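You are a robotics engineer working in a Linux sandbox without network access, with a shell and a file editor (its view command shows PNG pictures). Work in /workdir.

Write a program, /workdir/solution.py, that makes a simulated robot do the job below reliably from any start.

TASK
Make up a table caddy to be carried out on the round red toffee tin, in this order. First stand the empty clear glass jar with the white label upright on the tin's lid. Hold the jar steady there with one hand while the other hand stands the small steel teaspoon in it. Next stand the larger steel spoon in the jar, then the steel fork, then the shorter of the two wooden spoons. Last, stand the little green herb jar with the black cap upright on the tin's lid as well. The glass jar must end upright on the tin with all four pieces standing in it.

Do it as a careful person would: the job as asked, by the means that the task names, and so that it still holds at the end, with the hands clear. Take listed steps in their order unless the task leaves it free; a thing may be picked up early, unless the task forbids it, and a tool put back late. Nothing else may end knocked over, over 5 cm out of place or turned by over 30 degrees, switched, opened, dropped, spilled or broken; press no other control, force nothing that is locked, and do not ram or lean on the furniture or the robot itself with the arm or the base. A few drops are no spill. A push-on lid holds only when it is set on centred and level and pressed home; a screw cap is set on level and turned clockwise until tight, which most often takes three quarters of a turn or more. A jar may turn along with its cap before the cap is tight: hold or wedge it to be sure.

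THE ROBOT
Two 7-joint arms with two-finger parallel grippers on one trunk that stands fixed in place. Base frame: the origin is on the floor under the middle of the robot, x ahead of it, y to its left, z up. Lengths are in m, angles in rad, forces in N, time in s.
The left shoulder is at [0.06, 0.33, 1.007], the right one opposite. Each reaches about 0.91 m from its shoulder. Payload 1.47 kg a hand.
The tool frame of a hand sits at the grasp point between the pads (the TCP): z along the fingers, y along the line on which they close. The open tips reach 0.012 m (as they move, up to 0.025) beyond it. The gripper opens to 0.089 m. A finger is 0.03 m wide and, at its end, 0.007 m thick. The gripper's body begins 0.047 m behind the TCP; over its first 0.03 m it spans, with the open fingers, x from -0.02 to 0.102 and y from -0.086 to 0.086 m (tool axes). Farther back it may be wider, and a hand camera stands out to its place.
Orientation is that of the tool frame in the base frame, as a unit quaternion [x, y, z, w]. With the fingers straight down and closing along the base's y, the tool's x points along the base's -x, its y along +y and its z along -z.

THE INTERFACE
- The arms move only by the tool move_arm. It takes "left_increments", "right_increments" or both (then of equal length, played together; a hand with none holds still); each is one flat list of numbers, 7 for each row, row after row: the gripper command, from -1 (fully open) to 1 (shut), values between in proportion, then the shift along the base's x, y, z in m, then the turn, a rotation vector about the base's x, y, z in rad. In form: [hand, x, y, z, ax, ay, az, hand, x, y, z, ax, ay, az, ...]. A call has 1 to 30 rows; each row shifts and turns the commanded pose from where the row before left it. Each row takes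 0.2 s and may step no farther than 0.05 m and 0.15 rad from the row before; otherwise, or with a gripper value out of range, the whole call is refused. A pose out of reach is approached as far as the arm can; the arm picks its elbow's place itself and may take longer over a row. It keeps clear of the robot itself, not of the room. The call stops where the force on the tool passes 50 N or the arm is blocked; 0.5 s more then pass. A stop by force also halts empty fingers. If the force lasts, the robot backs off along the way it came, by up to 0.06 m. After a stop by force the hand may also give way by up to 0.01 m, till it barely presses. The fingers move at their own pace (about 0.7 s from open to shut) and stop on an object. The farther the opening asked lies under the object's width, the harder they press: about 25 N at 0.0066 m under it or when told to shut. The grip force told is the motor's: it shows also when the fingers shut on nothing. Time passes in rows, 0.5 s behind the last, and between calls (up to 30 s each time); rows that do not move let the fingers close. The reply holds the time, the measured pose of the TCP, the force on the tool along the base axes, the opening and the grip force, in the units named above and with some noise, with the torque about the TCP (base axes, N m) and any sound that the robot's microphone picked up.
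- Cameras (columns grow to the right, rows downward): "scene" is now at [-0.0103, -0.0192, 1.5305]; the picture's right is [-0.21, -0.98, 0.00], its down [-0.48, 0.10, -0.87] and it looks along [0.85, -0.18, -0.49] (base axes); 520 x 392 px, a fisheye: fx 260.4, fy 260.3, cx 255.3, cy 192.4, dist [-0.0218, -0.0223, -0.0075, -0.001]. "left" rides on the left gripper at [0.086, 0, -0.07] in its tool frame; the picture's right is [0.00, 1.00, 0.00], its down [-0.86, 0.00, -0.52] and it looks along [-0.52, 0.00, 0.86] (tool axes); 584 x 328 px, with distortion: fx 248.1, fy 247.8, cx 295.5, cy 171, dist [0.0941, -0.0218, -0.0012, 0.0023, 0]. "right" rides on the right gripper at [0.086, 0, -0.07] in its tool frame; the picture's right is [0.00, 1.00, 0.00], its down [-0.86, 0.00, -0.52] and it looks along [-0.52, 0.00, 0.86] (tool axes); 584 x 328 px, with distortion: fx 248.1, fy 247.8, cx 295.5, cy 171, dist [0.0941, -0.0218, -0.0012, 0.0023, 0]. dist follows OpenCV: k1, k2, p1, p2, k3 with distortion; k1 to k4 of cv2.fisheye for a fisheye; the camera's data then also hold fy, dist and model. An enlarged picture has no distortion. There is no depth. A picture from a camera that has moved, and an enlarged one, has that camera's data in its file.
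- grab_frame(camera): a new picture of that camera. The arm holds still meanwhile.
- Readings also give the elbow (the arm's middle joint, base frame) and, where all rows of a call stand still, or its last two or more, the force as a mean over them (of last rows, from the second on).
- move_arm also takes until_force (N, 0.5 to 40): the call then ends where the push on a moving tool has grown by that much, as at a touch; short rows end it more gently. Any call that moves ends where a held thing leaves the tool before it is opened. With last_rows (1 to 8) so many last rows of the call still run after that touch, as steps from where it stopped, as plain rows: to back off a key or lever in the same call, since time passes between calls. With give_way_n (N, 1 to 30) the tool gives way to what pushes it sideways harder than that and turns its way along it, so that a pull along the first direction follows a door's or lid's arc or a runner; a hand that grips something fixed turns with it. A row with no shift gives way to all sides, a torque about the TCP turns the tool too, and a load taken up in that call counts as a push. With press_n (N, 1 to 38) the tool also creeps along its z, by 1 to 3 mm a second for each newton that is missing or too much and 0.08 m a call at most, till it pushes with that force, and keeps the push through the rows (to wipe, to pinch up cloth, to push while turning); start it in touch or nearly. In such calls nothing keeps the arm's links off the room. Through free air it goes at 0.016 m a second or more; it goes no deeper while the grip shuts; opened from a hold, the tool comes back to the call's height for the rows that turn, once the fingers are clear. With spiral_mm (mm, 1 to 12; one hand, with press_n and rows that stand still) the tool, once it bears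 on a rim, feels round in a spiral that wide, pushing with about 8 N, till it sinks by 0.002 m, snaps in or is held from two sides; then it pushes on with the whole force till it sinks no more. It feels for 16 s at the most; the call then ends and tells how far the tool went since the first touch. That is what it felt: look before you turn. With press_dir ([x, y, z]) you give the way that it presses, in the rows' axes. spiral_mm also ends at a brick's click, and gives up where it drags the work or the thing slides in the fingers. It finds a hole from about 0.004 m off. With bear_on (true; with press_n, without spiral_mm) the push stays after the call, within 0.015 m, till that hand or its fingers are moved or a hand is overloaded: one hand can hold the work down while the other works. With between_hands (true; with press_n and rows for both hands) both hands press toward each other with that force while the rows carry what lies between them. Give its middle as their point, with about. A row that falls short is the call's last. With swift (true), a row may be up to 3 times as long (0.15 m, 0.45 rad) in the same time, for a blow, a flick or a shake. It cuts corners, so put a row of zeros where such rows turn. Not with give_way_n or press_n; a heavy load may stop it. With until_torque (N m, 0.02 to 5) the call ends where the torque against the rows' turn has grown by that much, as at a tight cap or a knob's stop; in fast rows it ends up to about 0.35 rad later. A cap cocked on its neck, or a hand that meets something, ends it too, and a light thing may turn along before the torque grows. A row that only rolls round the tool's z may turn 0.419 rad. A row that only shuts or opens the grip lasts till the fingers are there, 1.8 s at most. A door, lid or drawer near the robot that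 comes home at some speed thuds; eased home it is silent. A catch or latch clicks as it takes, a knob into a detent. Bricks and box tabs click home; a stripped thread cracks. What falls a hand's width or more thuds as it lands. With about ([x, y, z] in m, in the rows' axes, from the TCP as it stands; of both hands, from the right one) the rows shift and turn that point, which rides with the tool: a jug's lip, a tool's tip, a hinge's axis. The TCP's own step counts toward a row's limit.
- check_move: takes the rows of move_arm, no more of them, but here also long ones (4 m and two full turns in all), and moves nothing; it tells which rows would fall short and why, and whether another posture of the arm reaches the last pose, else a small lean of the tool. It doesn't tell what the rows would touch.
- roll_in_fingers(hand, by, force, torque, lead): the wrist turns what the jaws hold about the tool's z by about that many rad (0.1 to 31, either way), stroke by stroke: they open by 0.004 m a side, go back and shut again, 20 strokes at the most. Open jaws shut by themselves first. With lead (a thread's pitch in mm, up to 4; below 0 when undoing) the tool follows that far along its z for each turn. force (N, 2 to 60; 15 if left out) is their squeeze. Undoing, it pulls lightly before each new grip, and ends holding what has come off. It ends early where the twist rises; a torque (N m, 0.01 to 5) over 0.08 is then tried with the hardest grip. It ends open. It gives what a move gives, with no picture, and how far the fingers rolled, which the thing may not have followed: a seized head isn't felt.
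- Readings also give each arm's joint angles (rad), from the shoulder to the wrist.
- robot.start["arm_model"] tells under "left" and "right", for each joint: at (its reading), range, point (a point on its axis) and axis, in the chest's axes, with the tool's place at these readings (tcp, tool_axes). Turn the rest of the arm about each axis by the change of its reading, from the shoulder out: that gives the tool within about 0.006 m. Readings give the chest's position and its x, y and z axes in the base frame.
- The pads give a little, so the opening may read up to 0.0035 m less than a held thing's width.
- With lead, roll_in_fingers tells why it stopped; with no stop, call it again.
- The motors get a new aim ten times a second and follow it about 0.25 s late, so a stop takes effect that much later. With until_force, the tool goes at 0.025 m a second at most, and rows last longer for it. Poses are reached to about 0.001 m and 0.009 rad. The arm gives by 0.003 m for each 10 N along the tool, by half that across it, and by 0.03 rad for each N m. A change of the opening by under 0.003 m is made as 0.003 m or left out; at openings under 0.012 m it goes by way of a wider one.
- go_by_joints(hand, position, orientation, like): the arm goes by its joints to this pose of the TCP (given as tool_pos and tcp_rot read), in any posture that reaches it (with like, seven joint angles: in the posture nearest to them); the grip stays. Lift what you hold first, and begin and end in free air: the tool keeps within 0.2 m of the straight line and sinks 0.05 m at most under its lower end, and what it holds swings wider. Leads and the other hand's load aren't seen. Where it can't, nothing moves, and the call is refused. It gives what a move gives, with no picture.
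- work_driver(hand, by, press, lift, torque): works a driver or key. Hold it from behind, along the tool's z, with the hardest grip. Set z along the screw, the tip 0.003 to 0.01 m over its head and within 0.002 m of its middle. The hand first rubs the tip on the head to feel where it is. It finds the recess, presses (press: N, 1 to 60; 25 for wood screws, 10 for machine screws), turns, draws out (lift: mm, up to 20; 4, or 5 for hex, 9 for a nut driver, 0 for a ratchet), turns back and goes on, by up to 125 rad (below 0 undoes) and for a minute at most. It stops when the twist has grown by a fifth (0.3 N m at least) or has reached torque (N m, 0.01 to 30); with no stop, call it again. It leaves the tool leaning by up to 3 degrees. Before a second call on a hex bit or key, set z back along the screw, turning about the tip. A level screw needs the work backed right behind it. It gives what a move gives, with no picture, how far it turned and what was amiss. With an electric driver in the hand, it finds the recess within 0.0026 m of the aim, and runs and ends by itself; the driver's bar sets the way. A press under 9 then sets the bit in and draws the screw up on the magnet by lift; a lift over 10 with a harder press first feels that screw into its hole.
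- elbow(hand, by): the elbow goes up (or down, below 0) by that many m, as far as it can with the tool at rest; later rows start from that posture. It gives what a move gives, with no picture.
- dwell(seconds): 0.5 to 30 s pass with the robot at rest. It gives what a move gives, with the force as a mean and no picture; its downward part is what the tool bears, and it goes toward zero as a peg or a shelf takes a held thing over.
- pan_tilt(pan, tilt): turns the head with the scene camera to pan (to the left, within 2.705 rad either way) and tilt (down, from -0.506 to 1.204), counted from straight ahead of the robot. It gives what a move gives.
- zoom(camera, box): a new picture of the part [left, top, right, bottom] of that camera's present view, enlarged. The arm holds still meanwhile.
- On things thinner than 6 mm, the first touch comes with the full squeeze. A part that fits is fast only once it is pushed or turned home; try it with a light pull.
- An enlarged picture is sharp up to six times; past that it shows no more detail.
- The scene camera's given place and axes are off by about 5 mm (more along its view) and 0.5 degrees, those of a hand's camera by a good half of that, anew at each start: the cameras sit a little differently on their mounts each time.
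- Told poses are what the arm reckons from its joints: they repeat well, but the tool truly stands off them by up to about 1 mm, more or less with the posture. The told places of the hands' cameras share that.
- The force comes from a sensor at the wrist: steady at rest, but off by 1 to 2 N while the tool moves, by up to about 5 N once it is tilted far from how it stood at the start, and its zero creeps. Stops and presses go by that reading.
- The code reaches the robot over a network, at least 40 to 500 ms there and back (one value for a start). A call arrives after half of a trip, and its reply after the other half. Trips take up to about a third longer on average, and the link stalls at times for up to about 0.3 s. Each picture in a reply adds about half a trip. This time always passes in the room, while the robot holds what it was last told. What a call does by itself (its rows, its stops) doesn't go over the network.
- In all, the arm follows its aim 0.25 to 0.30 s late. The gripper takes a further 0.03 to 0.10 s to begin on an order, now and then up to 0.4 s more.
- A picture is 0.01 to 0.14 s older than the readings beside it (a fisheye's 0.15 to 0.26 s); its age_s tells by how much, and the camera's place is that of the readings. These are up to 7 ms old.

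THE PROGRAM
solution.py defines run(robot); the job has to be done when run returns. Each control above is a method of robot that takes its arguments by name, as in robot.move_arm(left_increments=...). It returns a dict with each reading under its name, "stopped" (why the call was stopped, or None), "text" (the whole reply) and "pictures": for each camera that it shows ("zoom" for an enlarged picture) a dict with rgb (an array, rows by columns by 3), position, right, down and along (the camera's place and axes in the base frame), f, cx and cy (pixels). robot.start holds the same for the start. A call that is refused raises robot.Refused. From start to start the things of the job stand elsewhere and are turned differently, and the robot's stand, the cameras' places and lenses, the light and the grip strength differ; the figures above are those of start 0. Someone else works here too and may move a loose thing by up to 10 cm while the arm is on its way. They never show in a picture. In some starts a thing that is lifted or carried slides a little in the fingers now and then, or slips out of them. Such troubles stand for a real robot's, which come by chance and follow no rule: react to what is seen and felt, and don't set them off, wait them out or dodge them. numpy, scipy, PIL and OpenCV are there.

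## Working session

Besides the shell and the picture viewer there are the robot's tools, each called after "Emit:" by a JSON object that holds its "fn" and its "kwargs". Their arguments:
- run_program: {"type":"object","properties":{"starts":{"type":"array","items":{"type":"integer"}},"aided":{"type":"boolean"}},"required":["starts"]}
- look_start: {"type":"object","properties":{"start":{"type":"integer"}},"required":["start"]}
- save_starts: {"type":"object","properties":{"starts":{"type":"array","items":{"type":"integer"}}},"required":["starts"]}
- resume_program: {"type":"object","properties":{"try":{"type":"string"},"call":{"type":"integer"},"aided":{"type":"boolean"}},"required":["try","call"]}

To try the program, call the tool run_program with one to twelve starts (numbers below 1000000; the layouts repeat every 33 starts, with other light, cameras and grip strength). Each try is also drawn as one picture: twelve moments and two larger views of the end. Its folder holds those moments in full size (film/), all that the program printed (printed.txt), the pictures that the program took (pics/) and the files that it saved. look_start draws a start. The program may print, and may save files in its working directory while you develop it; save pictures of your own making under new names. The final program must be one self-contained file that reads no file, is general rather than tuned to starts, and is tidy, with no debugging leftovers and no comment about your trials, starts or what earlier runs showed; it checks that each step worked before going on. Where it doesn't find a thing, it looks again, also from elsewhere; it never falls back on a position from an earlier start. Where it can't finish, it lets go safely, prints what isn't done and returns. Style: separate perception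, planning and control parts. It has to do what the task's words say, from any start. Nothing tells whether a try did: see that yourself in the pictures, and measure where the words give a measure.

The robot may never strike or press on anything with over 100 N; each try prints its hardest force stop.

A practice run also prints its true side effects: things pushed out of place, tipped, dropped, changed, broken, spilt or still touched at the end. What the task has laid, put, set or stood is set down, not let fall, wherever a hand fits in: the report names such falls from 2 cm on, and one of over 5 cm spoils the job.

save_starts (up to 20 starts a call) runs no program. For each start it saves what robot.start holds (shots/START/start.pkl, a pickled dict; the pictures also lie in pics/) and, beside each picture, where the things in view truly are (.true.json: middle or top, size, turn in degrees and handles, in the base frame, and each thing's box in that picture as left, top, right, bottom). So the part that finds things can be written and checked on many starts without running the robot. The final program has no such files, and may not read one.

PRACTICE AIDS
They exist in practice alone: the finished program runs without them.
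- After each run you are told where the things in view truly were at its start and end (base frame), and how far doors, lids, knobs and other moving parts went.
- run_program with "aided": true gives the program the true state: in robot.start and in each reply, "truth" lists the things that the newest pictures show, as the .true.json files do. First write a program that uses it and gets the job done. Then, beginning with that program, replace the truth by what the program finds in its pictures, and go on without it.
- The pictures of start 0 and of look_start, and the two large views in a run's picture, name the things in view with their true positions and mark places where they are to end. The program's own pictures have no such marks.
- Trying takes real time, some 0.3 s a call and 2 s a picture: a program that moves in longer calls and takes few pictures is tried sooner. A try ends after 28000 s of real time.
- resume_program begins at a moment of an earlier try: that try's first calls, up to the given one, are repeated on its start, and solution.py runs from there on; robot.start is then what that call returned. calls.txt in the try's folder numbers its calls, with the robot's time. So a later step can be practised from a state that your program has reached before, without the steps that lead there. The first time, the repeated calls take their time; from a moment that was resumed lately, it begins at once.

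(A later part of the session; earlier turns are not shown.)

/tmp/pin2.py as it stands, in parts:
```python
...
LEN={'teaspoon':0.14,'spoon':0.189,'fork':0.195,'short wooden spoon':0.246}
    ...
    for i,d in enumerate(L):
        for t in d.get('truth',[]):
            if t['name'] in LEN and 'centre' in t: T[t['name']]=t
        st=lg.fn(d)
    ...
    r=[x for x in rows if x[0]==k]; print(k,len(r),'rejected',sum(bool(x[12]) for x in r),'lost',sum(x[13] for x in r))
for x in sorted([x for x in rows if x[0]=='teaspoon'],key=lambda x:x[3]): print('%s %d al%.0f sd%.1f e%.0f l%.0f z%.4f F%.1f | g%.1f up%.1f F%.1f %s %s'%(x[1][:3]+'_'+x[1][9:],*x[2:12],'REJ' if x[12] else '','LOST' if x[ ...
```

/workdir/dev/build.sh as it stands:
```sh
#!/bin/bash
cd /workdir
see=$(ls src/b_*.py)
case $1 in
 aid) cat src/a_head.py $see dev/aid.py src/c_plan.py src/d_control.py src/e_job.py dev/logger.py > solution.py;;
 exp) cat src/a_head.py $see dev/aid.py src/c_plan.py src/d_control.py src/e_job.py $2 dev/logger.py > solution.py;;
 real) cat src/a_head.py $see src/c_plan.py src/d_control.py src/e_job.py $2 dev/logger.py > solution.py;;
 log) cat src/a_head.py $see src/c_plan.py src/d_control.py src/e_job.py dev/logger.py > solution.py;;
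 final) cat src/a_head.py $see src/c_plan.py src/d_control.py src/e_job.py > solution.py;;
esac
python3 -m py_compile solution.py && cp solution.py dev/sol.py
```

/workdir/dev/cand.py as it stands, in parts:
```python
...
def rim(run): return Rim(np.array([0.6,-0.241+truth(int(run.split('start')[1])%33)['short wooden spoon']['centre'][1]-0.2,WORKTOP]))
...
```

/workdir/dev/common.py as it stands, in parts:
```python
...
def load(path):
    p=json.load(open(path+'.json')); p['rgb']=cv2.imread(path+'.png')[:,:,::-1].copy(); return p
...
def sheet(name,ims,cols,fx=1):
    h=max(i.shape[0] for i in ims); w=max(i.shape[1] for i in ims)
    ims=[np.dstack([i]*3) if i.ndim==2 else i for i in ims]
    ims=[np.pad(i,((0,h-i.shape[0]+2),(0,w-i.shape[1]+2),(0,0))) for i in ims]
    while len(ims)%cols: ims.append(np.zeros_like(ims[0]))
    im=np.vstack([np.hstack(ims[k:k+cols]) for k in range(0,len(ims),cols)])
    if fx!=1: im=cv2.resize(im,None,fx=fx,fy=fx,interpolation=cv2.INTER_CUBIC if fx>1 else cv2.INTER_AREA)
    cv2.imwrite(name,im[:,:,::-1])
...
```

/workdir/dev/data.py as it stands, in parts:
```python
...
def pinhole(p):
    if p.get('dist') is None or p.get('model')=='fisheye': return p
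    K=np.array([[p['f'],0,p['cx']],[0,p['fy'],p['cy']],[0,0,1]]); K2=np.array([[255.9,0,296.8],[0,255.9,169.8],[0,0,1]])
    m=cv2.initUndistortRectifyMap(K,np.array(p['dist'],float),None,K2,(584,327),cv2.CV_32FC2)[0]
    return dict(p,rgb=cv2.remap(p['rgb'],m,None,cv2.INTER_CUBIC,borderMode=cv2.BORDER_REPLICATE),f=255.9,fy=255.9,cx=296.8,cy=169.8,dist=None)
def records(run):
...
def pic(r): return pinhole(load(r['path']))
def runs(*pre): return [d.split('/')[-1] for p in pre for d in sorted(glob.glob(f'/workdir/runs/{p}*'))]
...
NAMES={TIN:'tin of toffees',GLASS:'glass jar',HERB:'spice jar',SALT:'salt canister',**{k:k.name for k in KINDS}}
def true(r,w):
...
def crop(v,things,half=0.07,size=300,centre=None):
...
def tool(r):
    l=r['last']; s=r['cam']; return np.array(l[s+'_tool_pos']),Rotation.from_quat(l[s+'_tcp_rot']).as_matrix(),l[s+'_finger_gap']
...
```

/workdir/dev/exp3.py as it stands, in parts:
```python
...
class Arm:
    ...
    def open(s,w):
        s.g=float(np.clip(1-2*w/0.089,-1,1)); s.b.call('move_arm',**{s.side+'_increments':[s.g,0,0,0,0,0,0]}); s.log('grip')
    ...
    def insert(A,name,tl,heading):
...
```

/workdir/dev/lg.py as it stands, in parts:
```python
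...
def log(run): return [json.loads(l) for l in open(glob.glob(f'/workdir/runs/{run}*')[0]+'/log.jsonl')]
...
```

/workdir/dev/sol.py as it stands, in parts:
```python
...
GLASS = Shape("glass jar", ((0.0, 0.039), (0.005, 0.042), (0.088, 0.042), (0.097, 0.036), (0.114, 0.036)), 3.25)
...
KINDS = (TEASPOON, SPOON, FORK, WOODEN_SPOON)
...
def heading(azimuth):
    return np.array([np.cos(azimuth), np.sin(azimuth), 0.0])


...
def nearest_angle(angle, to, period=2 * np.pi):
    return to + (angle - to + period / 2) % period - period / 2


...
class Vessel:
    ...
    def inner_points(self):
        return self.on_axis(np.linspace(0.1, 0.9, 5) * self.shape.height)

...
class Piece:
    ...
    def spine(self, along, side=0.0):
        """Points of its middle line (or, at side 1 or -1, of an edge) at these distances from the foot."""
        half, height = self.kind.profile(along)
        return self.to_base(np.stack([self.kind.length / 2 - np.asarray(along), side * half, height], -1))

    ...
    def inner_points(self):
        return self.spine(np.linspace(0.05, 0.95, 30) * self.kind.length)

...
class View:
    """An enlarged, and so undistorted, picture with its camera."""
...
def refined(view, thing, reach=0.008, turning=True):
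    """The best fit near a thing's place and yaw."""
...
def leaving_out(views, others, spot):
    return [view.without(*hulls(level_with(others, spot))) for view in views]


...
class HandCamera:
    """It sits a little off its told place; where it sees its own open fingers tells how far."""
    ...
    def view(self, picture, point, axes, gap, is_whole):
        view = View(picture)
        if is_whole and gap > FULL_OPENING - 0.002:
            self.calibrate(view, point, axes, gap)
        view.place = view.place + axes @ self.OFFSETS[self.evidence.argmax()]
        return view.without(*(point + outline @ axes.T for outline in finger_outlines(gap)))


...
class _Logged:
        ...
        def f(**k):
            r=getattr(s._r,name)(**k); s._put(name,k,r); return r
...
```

```bash
cd /workdir; cat src/b_see2.py; cat dev/data.py; cat dev/ev.py; cat /tmp/v1.py
```

```text
# ======================================================================================
# Perception: the cameras
# ======================================================================================


def finger_lines(gap):
    """The outlines of the two finger tips as the hand's camera sees them, in the tool frame."""
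    half, tip = gap / 2 + 0.0012, finger_reach(gap)
    line = [0.0, half, tip] + np.array([(-0.015, 0.0, -0.034), (-0.015, 0.0, -0.0005), (0.015, 0.0, -0.0005),
                                        (0.015, 0.007, 0.0), (0.015, 0.007, -0.014), (0.015, 0.008, -0.028)])
    return [resampled(line * [1, side, 1], 34) for side in (-1, 1)]


def finger_outlines(gap):
    """Points that enclose each finger with its links, in the tool frame."""
    half, tip = gap / 2, finger_reach(gap)
    return [np.array([(x, side * (half + out), tip - back) for x in (-0.015, 0.015)
                      for out, back in ((0.0, 0.0), (0.008, 0.0), (0.0, 0.06), (0.03, 0.04))]) for side in (-1, 1)]


class HandCamera:
    """It sits a little off its told place; where it sees its own open fingers tells how far."""
    WHOLE, MIDDLE = [0, 0, 584, 328], [146, 82, 438, 246]
    OFFSETS = np.array(list(product(np.arange(-18, 19) * 0.0006, repeat=3)))

    def __init__(self):
        self.evidence = -20.0 * (self.OFFSETS ** 2).sum(1)

    def calibrate(self, view, point, axes, gap):
        steps = point + segments(*finger_lines(gap)) @ axes.T
        self.evidence += np.concatenate([means_along(view, steps, faint_edges, -part @ axes.T, 0.0006)[0]
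                                         for part in np.array_split(self.OFFSETS, 4)])

    def view(self, picture, point, axes, gap, is_whole):
        view = View(picture)
        if is_whole and gap > FULL_OPENING - 0.002:
            self.calibrate(view, point, axes, gap)
        view.place = view.place + axes @ self.OFFSETS[self.evidence.argmax()]
        return view.without(*(point + outline @ axes.T for outline in finger_outlines(gap)))


class Sight:
    """Takes the pictures, and keeps those of the present round."""
    SCANNED = np.array([(0.56, -0.15, WORKTOP + 0.03), (0.5, 0.25, WORKTOP)])

    def __init__(self, link):
        self.link = link
        self.cameras = {"left": HandCamera(), "right": HandCamera()}
        self.whole = self.head_error = None
        self.first_views = [None] * len(self.SCANNED)
        self.head_views, self.hand_views = [], []
        self.lid_view = None

    def turn_head(self):
        self.link.call("pan_tilt", pan=0.0, tilt=0.8)
        self.whole = self.link.call("grab_frame", camera="scene")["pictures"]["scene"]

    def zoom(self, camera, box):
        return self.link.call("zoom", camera=camera, box=[int(side) for side in box])["pictures"]["zoom"]

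    def close_up(self, point, half, earlier=None):
        """The head's view of a square round a point, to be compared with an earlier one of the same place."""
        whole = self.whole
        seen = np.array([whole["right"], whole["down"], whole["along"]]) @ (point - whole["position"])
        aside, distance = max(np.hypot(*seen[:2]), 1e-9), np.linalg.norm(seen)
        pixel = [whole["cx"], whole["cy"]] + whole["f"] * np.arcsin(aside / distance) * seen[:2] / aside
        box = np.tile(pixel, 2) + whole["f"] * half / distance * np.array([-1, -1, 1, 1])
        same = earlier is not None and np.abs(box - earlier.box).max() < 3
        box = earlier.box if same else np.clip(box, 0, whole["rgb"].shape[1::-1] * 2)
        view = View(self.zoom("scene", box))
        view.box, view.earlier = box, earlier if same else view
        if self.head_error is not None:
            view.axes = view.axes @ self.head_error.T
        return view

    def align_head(self, as_seen, truly):
        """The head's camera is a little off its told axes; a point that a hand has seen too tells how far."""
        rays = unit(np.array([as_seen, truly]) - self.whole["position"])
        self.head_error = Rotation.from_rotvec(np.cross(*rays)).as_matrix()

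    def scan(self):
        """Begin a round with new views of the worktop from the head."""
        self.head_views = [self.close_up(point, 0.27, first) for point, first in zip(self.SCANNED, self.first_views)]
        self.first_views = [view.earlier for view in self.head_views]
        self.hand_views = []

    def hand_view(self, arm, box=HandCamera.WHOLE):
        picture = self.zoom(arm.side, box)
        return self.cameras[arm.side].view(picture, arm.reading("tool_pos"), arm.measured_axes, arm.gap,
                                           is_whole=box is HandCamera.WHOLE)

    def look_with(self, arm):
        self.hand_views.append(self.hand_view(arm))

    def has_been_over(self, spot):
        return any(apart(view.place, spot) < 0.06 for view in self.hand_views)

    def look_at_lid(self, tin):
        """A new close view of the lid and the room over it, to be compared with the first one at this place."""
        self.lid_view = self.close_up(tin.on_axis(0.24), 0.19, self.lid_view and self.lid_view.earlier)
        return self.lid_view

    def vessel(self, shape, others, fallen, tried):
        """A vessel on the worktop or the lid, or None. It is taken to be upright unless it may have
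        fallen. Clear glass is too faint for the head to find on the worktop."""
        others = [thing for thing in others if isinstance(thing, Vessel)]
        views = self.hand_views + self.head_views * (shape is not GLASS)
        places = [(views, FRONT if shape is HERB and not fallen else ANYWHERE)]
        if shape in (GLASS, HERB):
            places += [([*self.hand_views, self.lid_view], lid) for lid in on_lid(others)]
        fit = likeliest([fit for (views, anchors), lying in product(places, {False, fallen})
                         for fit in search(views, Vessel(shape, np.zeros(3), 0.0, lying), anchors, others)], tried)
        return fit.thing if is_clear(fit) else None

    def pieces(self, wanted, last, vessels, anywhere, tried):
        """The best fits of the wanted piece and of those that are not where they last lay (None if never seen)."""
        views, stayed, areas = self.head_views + self.hand_views, [], {}
        for kind, piece in last.items():
            if kind is wanted and anywhere:
                areas[kind] = [ANYWHERE, *on_lid(vessels)]
            elif piece is None:
                areas[kind] = [FRONT]
            elif kind is not wanted and confirmed(leaving_out(views, vessels, piece.spot), piece).rating > -4.0:
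                stayed.append(piece)
            else:
                areas[kind] = [list(at_height(piece.spot, WORKTOP) + level_grid(0.11, 0.11)), *on_lid(vessels)]
        return find_pieces(views, last, areas, vessels + stayed, tried)

    def bears_out(self, fit, vessels):
        """Whether a piece's fit is clear, and a hand's camera shows the piece too."""
        if not is_clear(fit):
            return False
        return confirmed(leaving_out(self.hand_views, vessels, fit.thing.spot), fit.thing).rating > LEAST_IN_ONE_VIEW

    def close_look(self, arm, thing, others, from_above=False):
        """The thing as the hand's camera sees it close to where it was, or None. Only a look from
        above tells a vessel's yaw."""
        view = self.hand_view(arm, HandCamera.MIDDLE if from_above and thing.what is GLASS else HandCamera.WHOLE)
        reach = 0.03 if thing.what is TIN else 0.02
        if isinstance(thing, Piece):
            fit = refined(*leaving_out([view], others, thing.spot), thing, reach)
        else:
            turns = (0.0, np.pi / 4) if from_above and thing.period == np.pi / 2 else (0.0,)
            fit = best_of(refined(view, replace(thing, yaw=thing.yaw + turn), reach, from_above) for turn in turns)
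        least = LEAST_FROM_ABOVE if from_above else LEAST_IN_ONE_VIEW
        return fit.thing if fit.rating > least and agree(fit.thing, thing, reach - 0.003) else None

    def on_lid_now(self, jar, arms):
        """A jar as the newest view of the lid shows it, past the hands, or None."""
        view = self.lid_view.without(*(arm.pose.to_base(hand_points(arm.opening)) for arm in arms))
        fit = refined(view, jar, 0.06)
        return fit.thing if fit.rating > 0.0 else None

    def open_worktop(self, things):
        """A test for whether the head sees bare worktop, or one of the things, at and just before each point."""
        views = [view.without(*hulls(things), margin=0.014) for view in self.head_views]

        def is_free(points):
            points = np.stack([points, points - [0.035, 0.0, 0.0]], 1)
            return np.max([sampled(view, off_worktop, points).max(1) for view in views], axis=0) < 0.5

        return is_free
"""all logged pictures as pinhole pictures with the truth known at that time"""
import sys,glob,pickle,os
from common import *
from lg import *
def pinhole(p):
    if p.get('dist') is None or p.get('model')=='fisheye': return p
    K=np.array([[p['f'],0,p['cx']],[0,p['fy'],p['cy']],[0,0,1]]); K2=np.array([[255.9,0,296.8],[0,255.9,169.8],[0,0,1]])
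    m=cv2.initUndistortRectifyMap(K,np.array(p['dist'],float),None,K2,(584,327),cv2.CV_32FC2)[0]
    return dict(p,rgb=cv2.remap(p['rgb'],m,None,cv2.INTER_CUBIC,borderMode=cv2.BORDER_REPLICATE),f=255.9,fy=255.9,cx=296.8,cy=169.8,dist=None)
def records(run):
    out=[]; T={}; byn={e['n']:(p,l) for e,p,l in shots(run)}
    for e in log(run):
        seen=set()
        for t in e.get('truth',[]):
            if 'centre' in t: T[t['name']]=t; seen.add(t['name'])
            elif 'top' in t: T[t['name']+' top']=t
        if e['n'] in byn:
            p,l=byn[e['n']]; out.append(dict(run=run,n=e['n'],cam=e['args']['camera'],box=e['args'].get('box'),path=p,fn=fn(e),T=dict(T),seen=seen,last={k:v for k,v in l.items() if k!='truth'}))
    return out
def pic(r): return pinhole(load(r['path']))
def runs(*pre): return [d.split('/')[-1] for p in pre for d in sorted(glob.glob(f'/workdir/runs/{p}*'))]
def allrec(*pre): return [r for run in runs(*pre) for r in records(run)]
import sol
from sol import *
NAMES={TIN:'tin of toffees',GLASS:'glass jar',HERB:'spice jar',SALT:'salt canister',**{k:k.name for k in KINDS}}
def true(r,w):
    t=r['T'].get(NAMES[w])
    if not t and w is SALT and 'salt lid' not in r['T']: t=dict(centre=np.array(truth(int(r['run'].split('start')[1])%33)['short wooden spoon']['centre'])+[0.288,-0.262,0],foot_top_z=[0.91],yaw=0)
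    if not t and w is SALT and 'salt lid' in r['T']: t=dict(r['T']['salt lid'],foot_top_z=[0.91])
    if not t: return None
    z=t['foot_top_z'][0]; spot=at_height(t['centre'],WORKTOP if z<0.96 else LID); yaw=deg(t['yaw'])
    if z>0.92 and not (abs(z-LID)<0.002 and isinstance(w,Shape)): return None
    if isinstance(w,Kind): return Piece(w,spot,yaw+(np.pi/2 if w.wooden else 0))
    if t.get('tilt',0)>60: return Vessel(w,spot,azimuth_of(np.array(t['centre'])-r['T']['glass jar top']['top']) if w is GLASS else yaw,True)
    return Vessel(w,spot,yaw)
def crop(v,things,half=0.07,size=300,centre=None):
    c=centre if centre is not None else things[0].spot+(things[0].shape.height/2*UP if isinstance(things[0],Vessel) else 0)
    uv=v.project(c); h=half*v.focal/v.to_camera(c)[2]; k=size/2/h
    im=cv2.warpAffine(v.rgb,np.float32([[k,0,size/2-k*uv[0]],[0,k,size/2-k*uv[1]]]),(size,size),flags=cv2.INTER_CUBIC)
    im=np.clip(im.astype(float)*120/max(np.percentile(im,70),20),0,255).astype(np.uint8)
    for t,col in zip(things,((0,255,255),(255,0,255),(255,255,0))):
        for nm,pt in parts_of(v,t,60).items():
            if nm in ('outline','rim','handle edge','head edge'):
                for p in v.project(pt[:,0]): cv2.circle(im,tuple(int(x) for x in np.round(((p-uv)*k+size/2)*16)),14,col,-1,cv2.LINE_AA,4)
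    return im
def tool(r):
    l=r['last']; s=r['cam']; return np.array(l[s+'_tool_pos']),Rotation.from_quat(l[s+'_tcp_rot']).as_matrix(),l[s+'_finger_gap']
def views(run):
    """calibrated views of a run (cached)"""
    f=f'/tmp/views/{run}.pkl'; os.makedirs('/tmp/views',exist_ok=True)
    if not os.path.exists(f):
        V=views0(run); head=None
        for r,v in V:
            if r['cam']=='scene' and head is None:
                t=true(r,TIN); g=best_of(sightings([v],t,[t.spot])).thing; a,b=[(x.spot+0.078*UP-v.place)/np.linalg.norm(x.spot+0.078*UP-v.place) for x in (g,t)]
                head=Rotation.from_rotvec(np.cross(a,b)).as_matrix()
            if r['cam']=='scene': v.axes=v.axes@head.T
            elif not r['box']: v.visible[:,:4]=v.visible[:,-6:]=v.visible[:3]=v.visible[-3:]=0
        pickle.dump([(r,v.place,v.axes,v.visible.astype(bool)) for r,v in V],open(f,'wb'))
    out=[]
    for r,p,A,vis in pickle.load(open(f,'rb')):
        v=View(pic(r)); v.place,v.axes,v.visible=p,A,vis.astype(np.float32); out.append((r,v))
        if r['cam']=='scene': v.box=r['box']; v.earlier=next(w for q,w in out if q['cam']=='scene' and q['box']==r['box'])
    return out
def views0(run):
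    C={'left':HandCamera(),'right':HandCamera()}; out=[]; R=records(run)
    for r in R:
        if r['cam']=='scene':
            if r['box']: out.append((r,View(pic(r))))
        elif r['box'] and r['box'][0]>0:
            v=View(pic(r)); c=C[r['cam']]; v.place=v.place+tool(r)[1]@c.OFFSETS[c.evidence.argmax()]; out.append((r,v))
        else:
            c=C[r['cam']]; out.append((r,c.view(pic(r),*tool(r),True))); r['off']=c.OFFSETS[c.evidence.argmax()]; r['ev']=c.evidence.max()
    return out
"""local search for pieces with the head's views and one hand view; prints true and false ratings"""
import os; os.environ['OMP_NUM_THREADS']='1'; os.environ['OPENBLAS_NUM_THREADS']='1'
from data import *
from replay import tx
from cand import rim
import time,multiprocessing as mp
cv2.setNumThreads(1)
def same(t,f,tol=0.014): return t is not None and apart(t.spot,f.spot)<tol and abs(nearest_angle(f.yaw-t.yaw,0))<0.2
def cases(run,kinds,near=0.13):
    heads=[]; done=set(); last=-9
    for r,v in views(run):
        if r['cam']=='scene':
            if 'scan' in r['fn'] or (run<'012' and 'survey' in r['fn']): heads=(heads if r['n']==last+1 else [])+[v]; last=r['n']
            continue
        if (r['box'] and r['box'][0]>0) or v.axes[2,2]>-0.99 or v.place[2]<1.2: continue
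        T={w:true(r,w) for w in NAMES}; T={w:t for w,t in T.items() if t is not None}
        for k in kinds:
            if k in T and apart(T[k].spot,v.place)<near:
                key=(k.name,*np.round(T[k].spot,2),*np.round(v.place[:2]/0.04),len(heads) and bool(T[GLASS].spot[2]>0.95) if GLASS in T else 0)
                if key not in done: done.add(key); yield r,k,T,heads[:2],v
def job(run):
    out=[]
    for r,k,T,heads,v in cases(run,[k for k in KINDS if k.name[:2] in sys.argv[1].split(',')]):
        others=[t for w,t in T.items() if w is not k and not(w is GLASS and t.spot[2]<0.95)]+[rim(run)]; t=T[k]; t0=time.time()
        vs=leaving_out(heads+[v],others,t.spot); A=list(t.spot+[0.02,0.03,0]+level_grid(0.11,0.11))
        C=[f for f in sightings(vs,Piece(k,t.spot,0,False),A,others)]; rank=next((i for i,f in enumerate(C) if same(t,f.thing)),-1); C=[f for f in C if not clashes(f.thing,others)]
        F=best_of(f for f in C if not (apart(t.spot,f.thing.spot)<0.03 and abs(nearest_angle(f.thing.yaw-t.yaw,0))<0.3))
        out.append((k.name,run,r['n'],rank,confirmed(vs,t).rating,best_of(f for f in C if same(t,f.thing)).rating,F.rating,tx(F.thing),tx(t),time.time()-t0))
    return out
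if __name__=='__main__':
    with mp.Pool(2,maxtasksperchild=1) as p: O=sum(p.map(job,runs(*sys.argv[2:]),1),[])
    for k in dict.fromkeys(o[0] for o in O):
        L=[o for o in O if o[0]==k]; print(k,len(L),'t%.1f'%np.mean([o[-1] for o in L]),'ranks',np.bincount([o[3]+1 for o in L]),'true',np.round(sorted(o[4] for o in L)[:8],1),'false',np.round(sorted(-o[6] for o in L)[:8],1))
        for o in sorted(L,key=lambda o:o[5]-o[6])[:7]: print('   ',o[1],o[2],'rank',o[3],'%.1f %.1f F %.1f'%o[4:7],o[7][-22:],o[8][-22:])
import sys; sys.path.insert(0,'/workdir/dev')
from data import *
run=sys.argv[1]; ns=[int(a) for a in sys.argv[2:]]
R={r['n']:r for r in records(run)}
ims=[]
for n in ns:
    im=pic(R[n])['rgb']; im=np.clip(im.astype(float)*130/max(np.percentile(im,70),20),0,255).astype(np.uint8).copy()
    cv2.putText(im,str(n),(5,20),0,0.7,(255,255,0),2); ims.append(im)
sheet('/workdir/dev/v.png',ims,3)
```

```bash
cd /workdir/dev; cat > close.py <<'E'
"""close looks at pieces before a pinch or press: cached views, priors and truths"""
import os; os.environ['OMP_NUM_THREADS']='1'; os.environ['OPENBLAS_NUM_THREADS']='1'
from data import *
from cand import rim
import multiprocessing as mp
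cv2.setNumThreads(1)
def collect(run):
    out=[]; C={'left':HandCamera(),'right':HandCamera()}; L=log(run)
    for r in records(run):
        if r['cam']=='scene' or (r['box'] and r['box'][0]>0): continue
        v=C[r['cam']].view(pic(r),*tool(r),True)
        if 'hover_over' not in r['fn']: continue
        p,M,gap=tool(r); az=np.arctan2(M[0,1],-M[1,1]); tip=p+0.025*M[:,2]
        T={w:true(r,w) for w in NAMES}; T={w:t for w,t in T.items() if t is not None}
        c=[(np.linalg.norm(T[k].inner_points()[:,:2]-tip[:2],axis=1).min(),k.name) for k in KINDS if k in T]
        if not c or min(c)[0]>0.012: continue
        k=next(k for k in KINDS if k.name==min(c)[1])
        out.append(dict(run=run,n=r['n'],path=r['path'],kind=k.name,place=v.place,axes=v.axes,vis=np.packbits(v.visible>0),shape=v.visible.shape,tip=tip,az=az,press='press_on_piece' in r['fn'],T=r['T']))
    return out
def view_of(c):
    v=View(pinhole(load(c['path']))); v.place,v.axes=c['place'],c['axes']; v.visible=np.unpackbits(c['vis'])[:np.prod(c['shape'])].reshape(c['shape']).astype(np.float32); return v
def things_of(c):
    T={w:true(c,w) for w in NAMES}; T={w:t for w,t in T.items() if t is not None}
    k=next(k for k in KINDS if k.name==c['kind']); t=T[k]
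    return t,[x for w,x in T.items() if isinstance(w,Shape) and not(w is GLASS and x.spot[2]<0.95)]+[rim(c['run'])]
def along_of(c,t): return t.kind.length/2-(c['tip']-t.spot)@heading(t.yaw)
def errors(c,t,f):
    a=float(np.clip(along_of(c,t),0,t.kind.length)); d=f.spine(a)-t.spine(a)
    return d@heading(t.yaw+np.pi/2)*1e3,d@heading(t.yaw)*1e3,np.degrees(nearest_angle(f.yaw-t.yaw,0))
def cases(): return [c for f in sorted(glob.glob('/tmp/close/*.pkl')) for c in pickle.load(open(f,'rb'))]
def save(run):
    os.makedirs('/tmp/close',exist_ok=True); f=f'/tmp/close/{run}.pkl'
    if not os.path.exists(f): O=collect(run); pickle.dump(O,open(f,'wb'))
if __name__=='__main__':
    with mp.Pool(2) as p: p.map(save,runs(*sys.argv[1:]),1)
    import collections; print(collections.Counter((c['kind'],c['press']) for c in cases()))
E
./build.sh final; time python3 close.py 014 015 016 017 018 019 020 021 023 024 025
cat > /tmp/c1.py <<'E'
import sys; sys.path.insert(0,'/workdir/dev')
from close import *
want=[a.split(':') for a in sys.argv[1:]]; ims=[]
for c in cases():
    if any(c['run'].endswith(a) and c['n']==int(b) for a,b in want):
        v=view_of(c); t,O=things_of(c); w=leaving_out([v],O,t.spot)[0]; f=refined(w,t,0.02); g=refined(w,t,0.002,False)
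        print(c['run'],c['n'],'fit %.1f'%f.rating,np.round(errors(c,t,f.thing),1),'true %.1f'%g.rating,np.round(errors(c,t,g.thing),1))
        a=crop(v,[],0.085,400,t.spot); b=crop(v,[t,f.thing],0.085,400,t.spot); cv2.putText(a,c['run'][9:]+':%d'%c['n'],(5,20),0,0.6,(255,255,0),2); ims+= [a,b]
sheet('/workdir/dev/v.png',ims,4)
E
python3 /tmp/c1.py 240:75 240:110 230:147 230:308 213:83 230:225
```

```text
Counter({('teaspoon', False): 114, ('fork', False): 68, ('spoon', False): 60, ('short wooden spoon', False): 57, ('teaspoon', True): 26})
025_start213 83 fit 16.3 [-2.   0.8  1.4] true 16.0 [-0.1  0.4  0. ]
025_start230 147 fit 12.8 [ 1.2 -1.8 -2.4] true 11.4 [-2.3 -2.3  0. ]
025_start230 225 fit 14.2 [ 2.7 -3.8  0.8] true 14.0 [ 3.4 -4.   0. ]
025_start230 308 fit 9.9 [ 0.1 -1.1  0.4] true 9.9 [ 0.8 -1.2  0. ]
025_start240 75 fit 13.0 [-2.4 -1.   0.5] true 13.0 [-1.6 -1.   0. ]
025_start240 110 fit 16.6 [-2.  -1.2  0.4] true 16.5 [-1.3 -1.1  0. ]
real	1m2.975s
user	1m57.068s
sys	0m3.606s
```

View /workdir/dev/v.png

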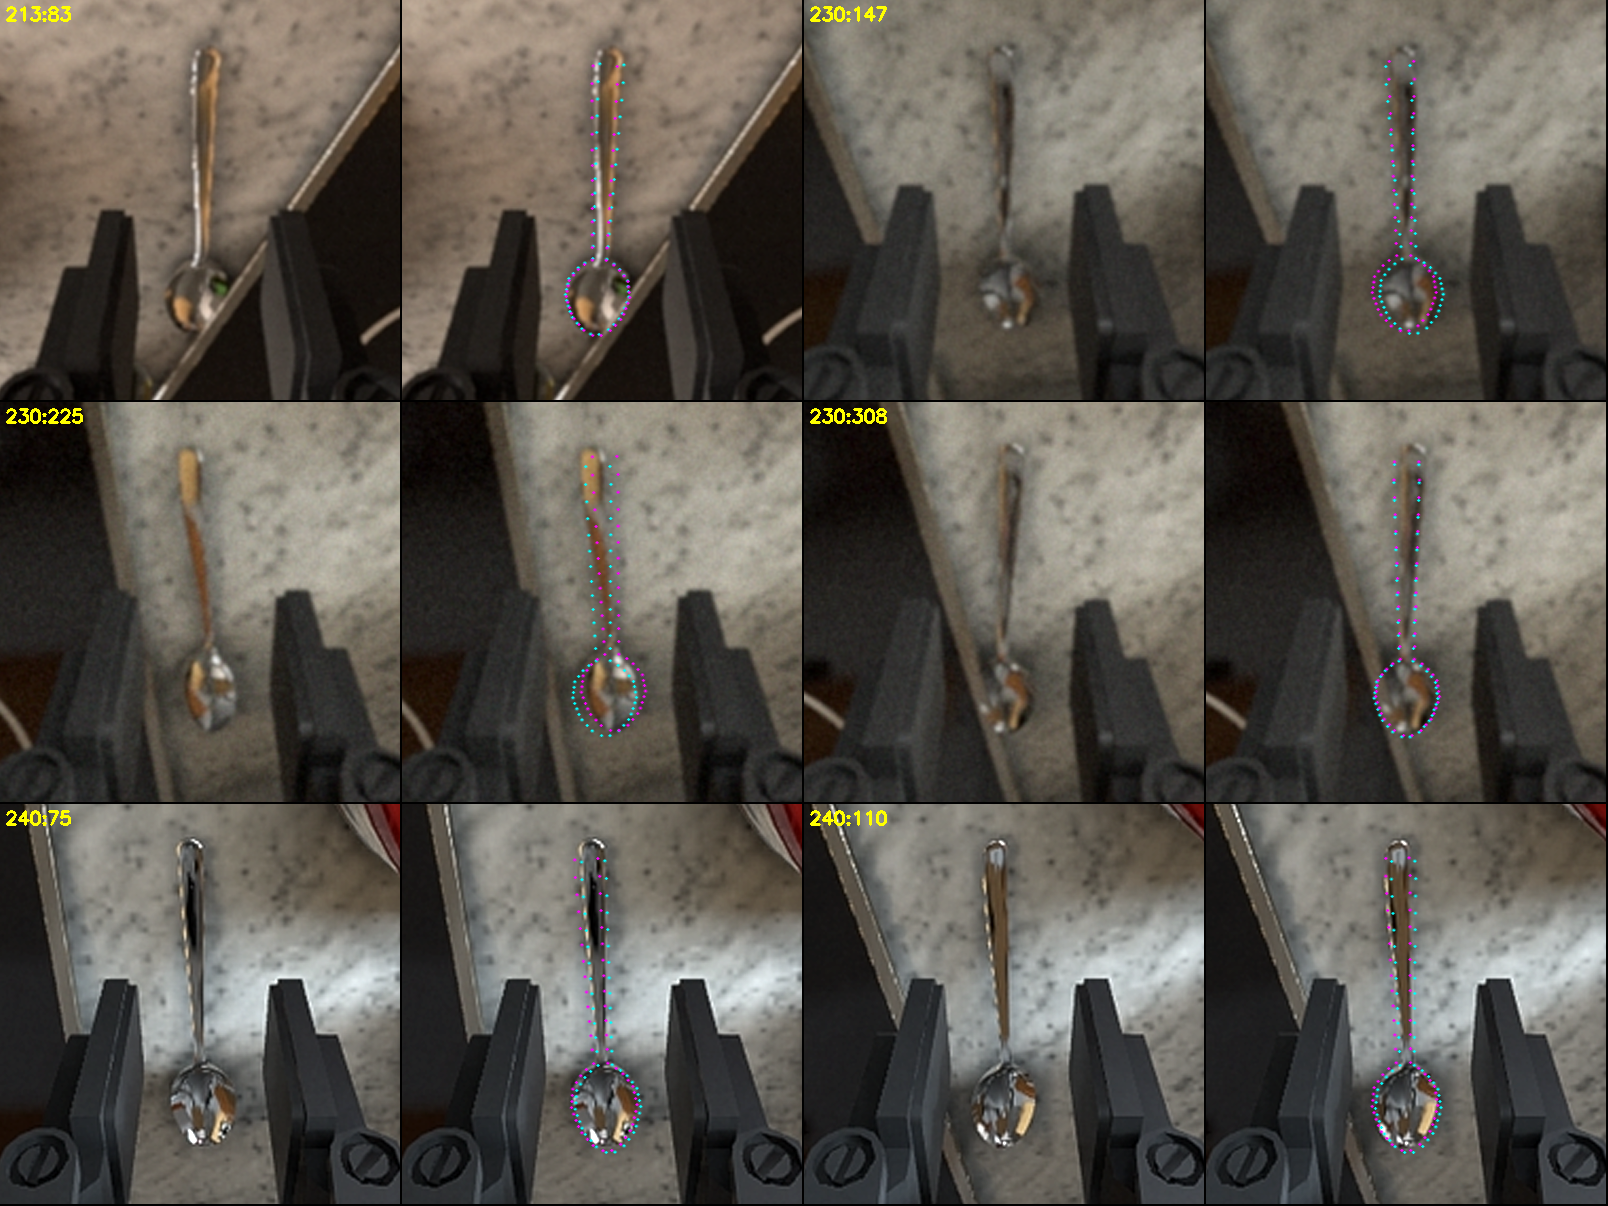

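```bash
cd /workdir/dev; python3 - <<'E'
s=open('/tmp/pin2.py').read()
s=s.replace("""        for t in d.get('truth',[]):
            if t['name'] in LEN""","""        for t in (L[i-2].get('truth',[]) if i>1 else []):
            if t['name'] in LEN""")
s=s.replace("key=lambda x:x[3]): print","key=lambda x:abs(x[4])): print")
s=s.replace("for x in sorted([x for x in rows if x[0]=='teaspoon']","for x in sorted([x for x in rows if x[0]=='teaspoon' and x[7]<0.94 and (abs(x[4])>1.0 or x[9]<7) or x[0]!='teaspoon' and x[12]]")
s=s.replace("x[1][:3]+'_'","x[0][:3]+' '+x[1][:3]+'_'")
open('/tmp/pin2.py','w').write(s)
E
python3 /tmp/pin2.py
```

```text
teaspoon 102 rejected 19 lost 23
spoon 64 rejected 2 lost 5
fork 70 rejected 1 lost 5
short wooden spoon 59 rejected 4 lost 0
tea 017_107 73 al119 sd0.2 e-1 l9 z0.9370 F0.9 | g3.6 up1.9 F5.2  
tea 025_230 149 al130 sd-0.4 e-3 l0 z0.9354 F1.0 | g2.8 up6.2 F8.8 REJ 
tea 012_3 70 al119 sd0.5 e-2 l17 z0.9382 F0.3 | g0.0 up-0.1 F-0.4 REJ 
tea 025_230 112 al116 sd-1.0 e-0 l-11 z0.9375 F1.8 | g0.0 up2.2 F2.6 REJ 
tea 025_230 358 al124 sd-1.0 e-1 l-12 z0.9378 F1.9 | g0.0 up1.1 F4.1 REJ 
tea 020_126 91 al122 sd1.0 e4 l-0 z0.9349 F1.1 | g8.9 up1.1 F2.7  
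tea 019_115 150 al114 sd-1.1 e-1 l-0 z0.9351 F0.9 | g9.2 up0.2 F1.0  
tea 021_137 170 al117 sd1.1 e-0 l17 z0.9374 F0.7 | g8.4 up0.1 F-0.3  LOST
tea 019_113 75 al118 sd-1.1 e-3 l-0 z0.9357 F0.8 | g9.2 up0.4 F1.4  LOST
tea 017_101 73 al118 sd-1.1 e-2 l8 z0.9370 F0.6 | g3.6 up2.1 F4.2  
tea 015_11 133 al114 sd-1.1 e-2 l8 z0.9374 F0.0 | g8.1 up0.8 F2.5  
tea 023_187 60 al118 sd1.2 e-0 l-0 z0.9353 F0.6 | g9.2 up0.2 F0.6  
tea 025_248 76 al117 sd-1.2 e-2 l0 z0.9358 F1.0 | g9.2 up-0.1 F0.5  
tea 025_221 103 al117 sd1.2 e-2 l0 z0.9351 F1.0 | g9.2 up0.1 F0.7  
tea 023_191 75 al118 sd1.3 e-0 l-0 z0.9349 F0.5 | g9.0 up1.0 F1.8  
tea 023_196 59 al117 sd-1.3 e-0 l-0 z0.9349 F0.7 | g9.2 up0.3 F0.6  
tea 021_148 77 al115 sd1.3 e-1 l0 z0.9350 F0.8 | g9.2 up0.0 F-0.4  
tea 023_174 169 al113 sd1.3 e1 l-12 z0.9371 F0.6 | g9.2 up0.2 F0.5  
tea 015_13 123 al118 sd1.4 e2 l0 z0.9353 F0.8 | g4.0 up3.7 F5.8  
tea 019_126 91 al127 sd1.4 e3 l0 z0.9351 F1.3 | g8.9 up0.9 F2.7  
for 015_11 208 al141 sd1.4 e-0 l-0 z0.9443 F0.9 | g0.0 up1.7 F3.0 REJ 
tea 025_231 76 al119 sd1.4 e-0 l0 z0.9350 F1.0 | g9.2 up0.5 F1.1  
tea 019_124 104 al117 sd-1.4 e-1 l0 z0.9350 F1.1 | g9.2 up0.2 F1.1  LOST
tea 023_166 76 al114 sd1.6 e1 l0 z0.9352 F0.8 | g8.8 up0.7 F1.9  
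tea 018_113 74 al118 sd-1.6 e-3 l0 z0.9357 F1.0 | g8.8 up0.6 F1.5  LOST
tea 018_113 177 al116 sd-1.7 e-1 l17 z0.9389 F0.8 | g8.4 up0.0 F-0.2  
tea 023_189 59 al118 sd1.7 e1 l0 z0.9347 F1.1 | g8.8 up1.1 F2.3  
tea 017_106 56 al117 sd1.8 e2 l0 z0.9351 F0.8 | g8.8 up1.1 F1.8  
tea 017_104 150 al116 sd1.9 e1 l8 z0.9369 F0.6 | g4.1 up2.1 F3.4  
tea 024_203 77 al119 sd-1.9 e-4 l9 z0.9371 F0.1 | g7.9 up1.1 F2.1  
tea 025_213 85 al120 sd2.0 e2 l-0 z0.9356 F0.7 | g4.0 up3.6 F5.4 REJ 
tea 025_214 108 al122 sd-2.1 e-3 l0 z0.9342 F1.0 | g7.6 up2.5 F4.1  
tea 021_141 187 al122 sd-2.1 e-2 l-23 z0.9388 F1.6 | g9.2 up0.1 F1.0  
tea 025_240 112 al118 sd2.1 e0 l8 z0.9381 F0.6 | g3.5 up2.4 F3.8 REJ 
tea 018_100 158 al114 sd-2.1 e-2 l9 z0.9369 F0.2 | g7.9 up0.6 F2.2  
tea 025_230 407 al125 sd-2.2 e-3 l0 z0.9353 F1.1 | g3.7 up6.6 F8.9 REJ 
tea 018_100 75 al115 sd2.3 e1 l17 z0.9385 F0.1 | g7.9 up0.1 F0.3  
tea 016_72 73 al120 sd-2.3 e-1 l0 z0.9351 F0.9 | g9.2 up0.2 F0.4  LOST
tea 025_240 77 al116 sd2.4 e-0 l9 z0.9383 F1.0 | g3.2 up2.7 F5.1 REJ 
tea 025_230 227 al125 sd-2.5 e0 l0 z0.9354 F1.0 | g3.7 up-0.2 F0.1 REJ 
tea 025_221 75 al118 sd2.6 e-1 l0 z0.9351 F1.0 | g9.2 up0.2 F0.6  LOST
tea 010_19 66 al116 sd2.6 e-0 l-0 z0.9347 F0.7 | g8.8 up0.1 F1.2  LOST
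tea 016_19 162 al120 sd2.7 e0 l9 z0.9363 F0.5 | g8.0 up1.6 F2.5  
tea 019_124 137 al125 sd-3.1 e-2 l0 z0.9349 F1.0 | g8.4 up2.3 F4.3  LOST
tea 016_19 133 al121 sd3.2 e1 l0 z0.9348 F1.1 | g8.8 up1.0 F2.7  LOST
tea 025_230 310 al118 sd-4.4 e-5 l-0 z0.9353 F1.2 | g3.9 up3.9 F6.4 REJ 
tea 018_108 88 al115 sd4.5 e2 l-0 z0.9352 F1.1 | g9.2 up0.3 F1.1  
tea 021_141 152 al130 sd4.7 e1 l-23 z0.9387 F1.0 | g0.0 up0.2 F1.0 REJ 
tea 018_120 114 al115 sd-5.7 e-4 l0 z0.9345 F0.9 | g8.7 up0.5 F1.6  
tea 025_230 263 al115 sd-6.8 e-6 l-23 z0.9389 F2.2 | g0.0 up2.2 F5.3 REJ 
sho 019_113 185 al124 sd37.7 e90 l-0 z0.9354 F0.6 | g0.0 up-0.1 F-0.1 REJ 
sho 023_189 146 al125 sd-39.9 e-90 l-0 z0.9347 F1.0 | g0.0 up-0.2 F0.1 REJ 
sho 014_70 206 al123 sd39.9 e90 l-0 z0.9351 F1.3 | g0.0 up-0.2 F0.3 REJ 
sho 024_200 147 al125 sd40.8 e90 l0 z0.9352 F0.6 | g0.0 up-0.1 F-0.4 REJ 
spo 018_113 291 al-465 sd131.5 e-13 l0 z0.9355 F0.6 | g0.0 up-0.5 F-0.6 REJ 
spo 018_113 256 al-465 sd131.9 e-14 l-0 z0.9354 F0.2 | g0.0 up0.0 F-0.6 REJ 
```

```bash
cd /workdir/dev; for a in "017_start107 72 90" "017_start101 72 90" "017_start104 149 166" "015_start13 122 138"; do set -- $a; echo $1; python3 lg.py $1 $2 $3 teaspoon | cut -c1-170 | grep -v "park<" ; cat ../runs/$1/printed.txt; done
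```

```text
017_start107
72 move_a feel<pick_up_p t198 R(0.520 -0.151 0.937|-180  9) g29.5 F[-1, 1, 1] STOP stopped in row 6 (right hand
73 move_a set_openi<take t199 R(0.521 -0.151 0.939|-180  9) g3.6 F[-2, 0, 5]
74 move_a go<pick_up_p t201 R(0.519 -0.151 1.024|-180  8) g3.6 F[0, 1, 0]
75 move_a go<fetch_tea t207 R(0.484 0.051 1.257|  62 81) g3.6 F[-1, 0, 0]
76 zoom zoom<close_up [teasp [0.485, 0.054, 1.209] -103]
77 move_a go<lower_int t209 R(0.478 0.040 1.228|  62 81) g3.6 F[-1, 0, 1]
78 move_a feel<lower_int t215 R(0.473 0.030 1.112|  62 81) g3.6 F[-2, 0, 1] STOP stopped in row 8 (right hand
79 move_a set_openi<let_go t216 R(0.473 0.030 1.113|  62 81) g22.0 F[-2, 1, 2]
82 move_a set_openi<let_go t224 L(0.473 0.039 1.036| -68 85) g88.7 F[0, 1, -1]
86 zoom zoom<close_up [teasp [0.475, 0.032, 1.051] -106]
87 zoom zoom<close_up [teasp [0.475, 0.032, 1.051] -106]
88 zoom zoom<close_up [teasp [0.475, 0.032, 1.051] -106]
89 move_a go<go_over t237 L(0.419 0.238 1.166|  -0 31) g88.7 F[0, 0, -1]
The caddy is made up.
017_start101
72 move_a feel<pick_up_p t189 R(0.540 -0.195 0.937| 179  8) g29.6 F[0, 0, 1] STOP stopped in row 6 (right hand
73 move_a set_openi<take t190 R(0.540 -0.195 0.939| 179  8) g3.6 F[0, -1, 4]
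74 move_a go<pick_up_p t192 R(0.539 -0.195 1.024| 179  9) g3.2 F[0, 1, 0]
75 move_a go<fetch_tea t198 R(0.503 0.013 1.257|  62 81) g3.2 F[1, 0, 0]
76 zoom zoom<close_up [teasp [0.505, 0.014, 1.209] -101]
77 move_a go<lower_int t199 R(0.502 0.010 1.228|  62 81) g3.2 F[0, 0, 0]
78 move_a feel<lower_int t205 R(0.496 -0.001 1.111|  62 81) g3.2 F[0, 1, 2] STOP stopped in row 8 (right hand
79 move_a set_openi<let_go t206 R(0.496 -0.001 1.112|  62 81) g20.8 F[2, 0, 3]
82 move_a set_openi<let_go t213 L(0.494 0.002 1.036| -92 85) g88.8 F[1, -1, 1]
86 zoom zoom<close_up [teasp [0.499, -0.007, 1.053] -113]
87 zoom zoom<close_up [teasp [0.499, -0.007, 1.053] -113]
88 zoom zoom<close_up [teasp [0.499, -0.007, 1.053] -113]
89 move_a go<go_over t225 L(0.419 0.190 1.166|  -0 31) g88.8 F[0, 0, 1]
The caddy is made up.
017_start104
149 move_a feel<pick_up_p t415 R(0.540 -0.209 0.937| 179  8) g30.5 F[0, 0, 1] STOP stopped in row 6 (right hand
150 move_a set_openi<take t417 R(0.540 -0.208 0.939| 179  9) g4.1 F[0, 1, 3]
151 move_a go<pick_up_p t419 R(0.540 -0.210 1.024| 179  8) g3.1 F[0, 0, 0]
152 move_a go<fetch_tea t425 R(0.493 -0.008 1.257|  62 81) g3.1 F[-2, 2, 1]
153 zoom zoom<close_up [teasp [0.492, -0.005, 1.211] -134]
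154 move_a go<lower_int t427 R(0.496 -0.009 1.234|  62 81) g3.1 F[-2, 2, 0]
155 move_a feel<lower_int t434 R(0.489 -0.021 1.111|  62 81) g2.9 F[-2, 2, 2] STOP stopped in row 8 (right hand
156 move_a set_openi<let_go t435 R(0.490 -0.023 1.111|  62 81) g20.9 F[-1, -1, 2]
160 move_a set_openi<let_go t445 L(0.486 -0.020 1.036| -88 85) g88.8 F[1, -1, 1]
164 zoom zoom<close_up [teasp [0.484, -0.028, 1.052] -144]
165 zoom zoom<close_up [teasp [0.484, -0.028, 1.052] -144]
Setback: the teaspoon is not where it was seen.
Setback: the teaspoon is not where it was seen.
Setback: the teaspoon is not where it was seen.
Setback: the right hand lost its load.
Setback: the left hand lost its load.
The caddy is made up.
015_start13
122 move_a feel<pick_up_p t281 R(0.574 -0.114 0.935|-177  0) g29.6 F[-1, 0, 1] STOP stopped in row 6 (right hand
123 move_a set_openi<take t282 R(0.574 -0.113 0.939|-177 -0) g4.0 F[0, 2, 6]
124 move_a go<pick_up_p t285 R(0.573 -0.116 1.111|-177  1) g4.0 F[0, 0, -1]
125 move_a go<measure_h t290 R(0.470 -0.043 1.260| 104 76) g4.0 F[-2, 1, 0]
126 zoom zoom<close_up [teasp [0.469, -0.037, 1.209] -92]
127 move_a go<measure_h t292 R(0.500 0.064 1.261|  62 76) g4.0 F[-1, 1, -1]
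128 zoom zoom<close_up [teasp [0.503, 0.07, 1.209] -134]
129 move_a go<lower_int t293 R(0.502 0.059 1.242|  62 74) g4.0 F[0, 1, -1]
130 move_a feel<lower_int t299 R(0.494 0.046 1.109|  62 74) g4.0 F[-1, 1, 0] STOP stopped in row 9 (right hand
131 move_a set_openi<let_go t300 R(0.495 0.045 1.110|  62 74) g21.6 F[1, 1, 2]
135 move_a set_openi<let_go t308 L(0.495 0.055 1.035| -90 85) g88.8 F[1, 0, 1]
Setback: the glass jar is not where it was seen.
Setback: the glass jar is not where it was seen.
Setback: the glass jar is not where it was seen.
Setback: the glass jar is not where it was seen.
Setback: the right hand was stopped or fell short.
The caddy is made up.
```

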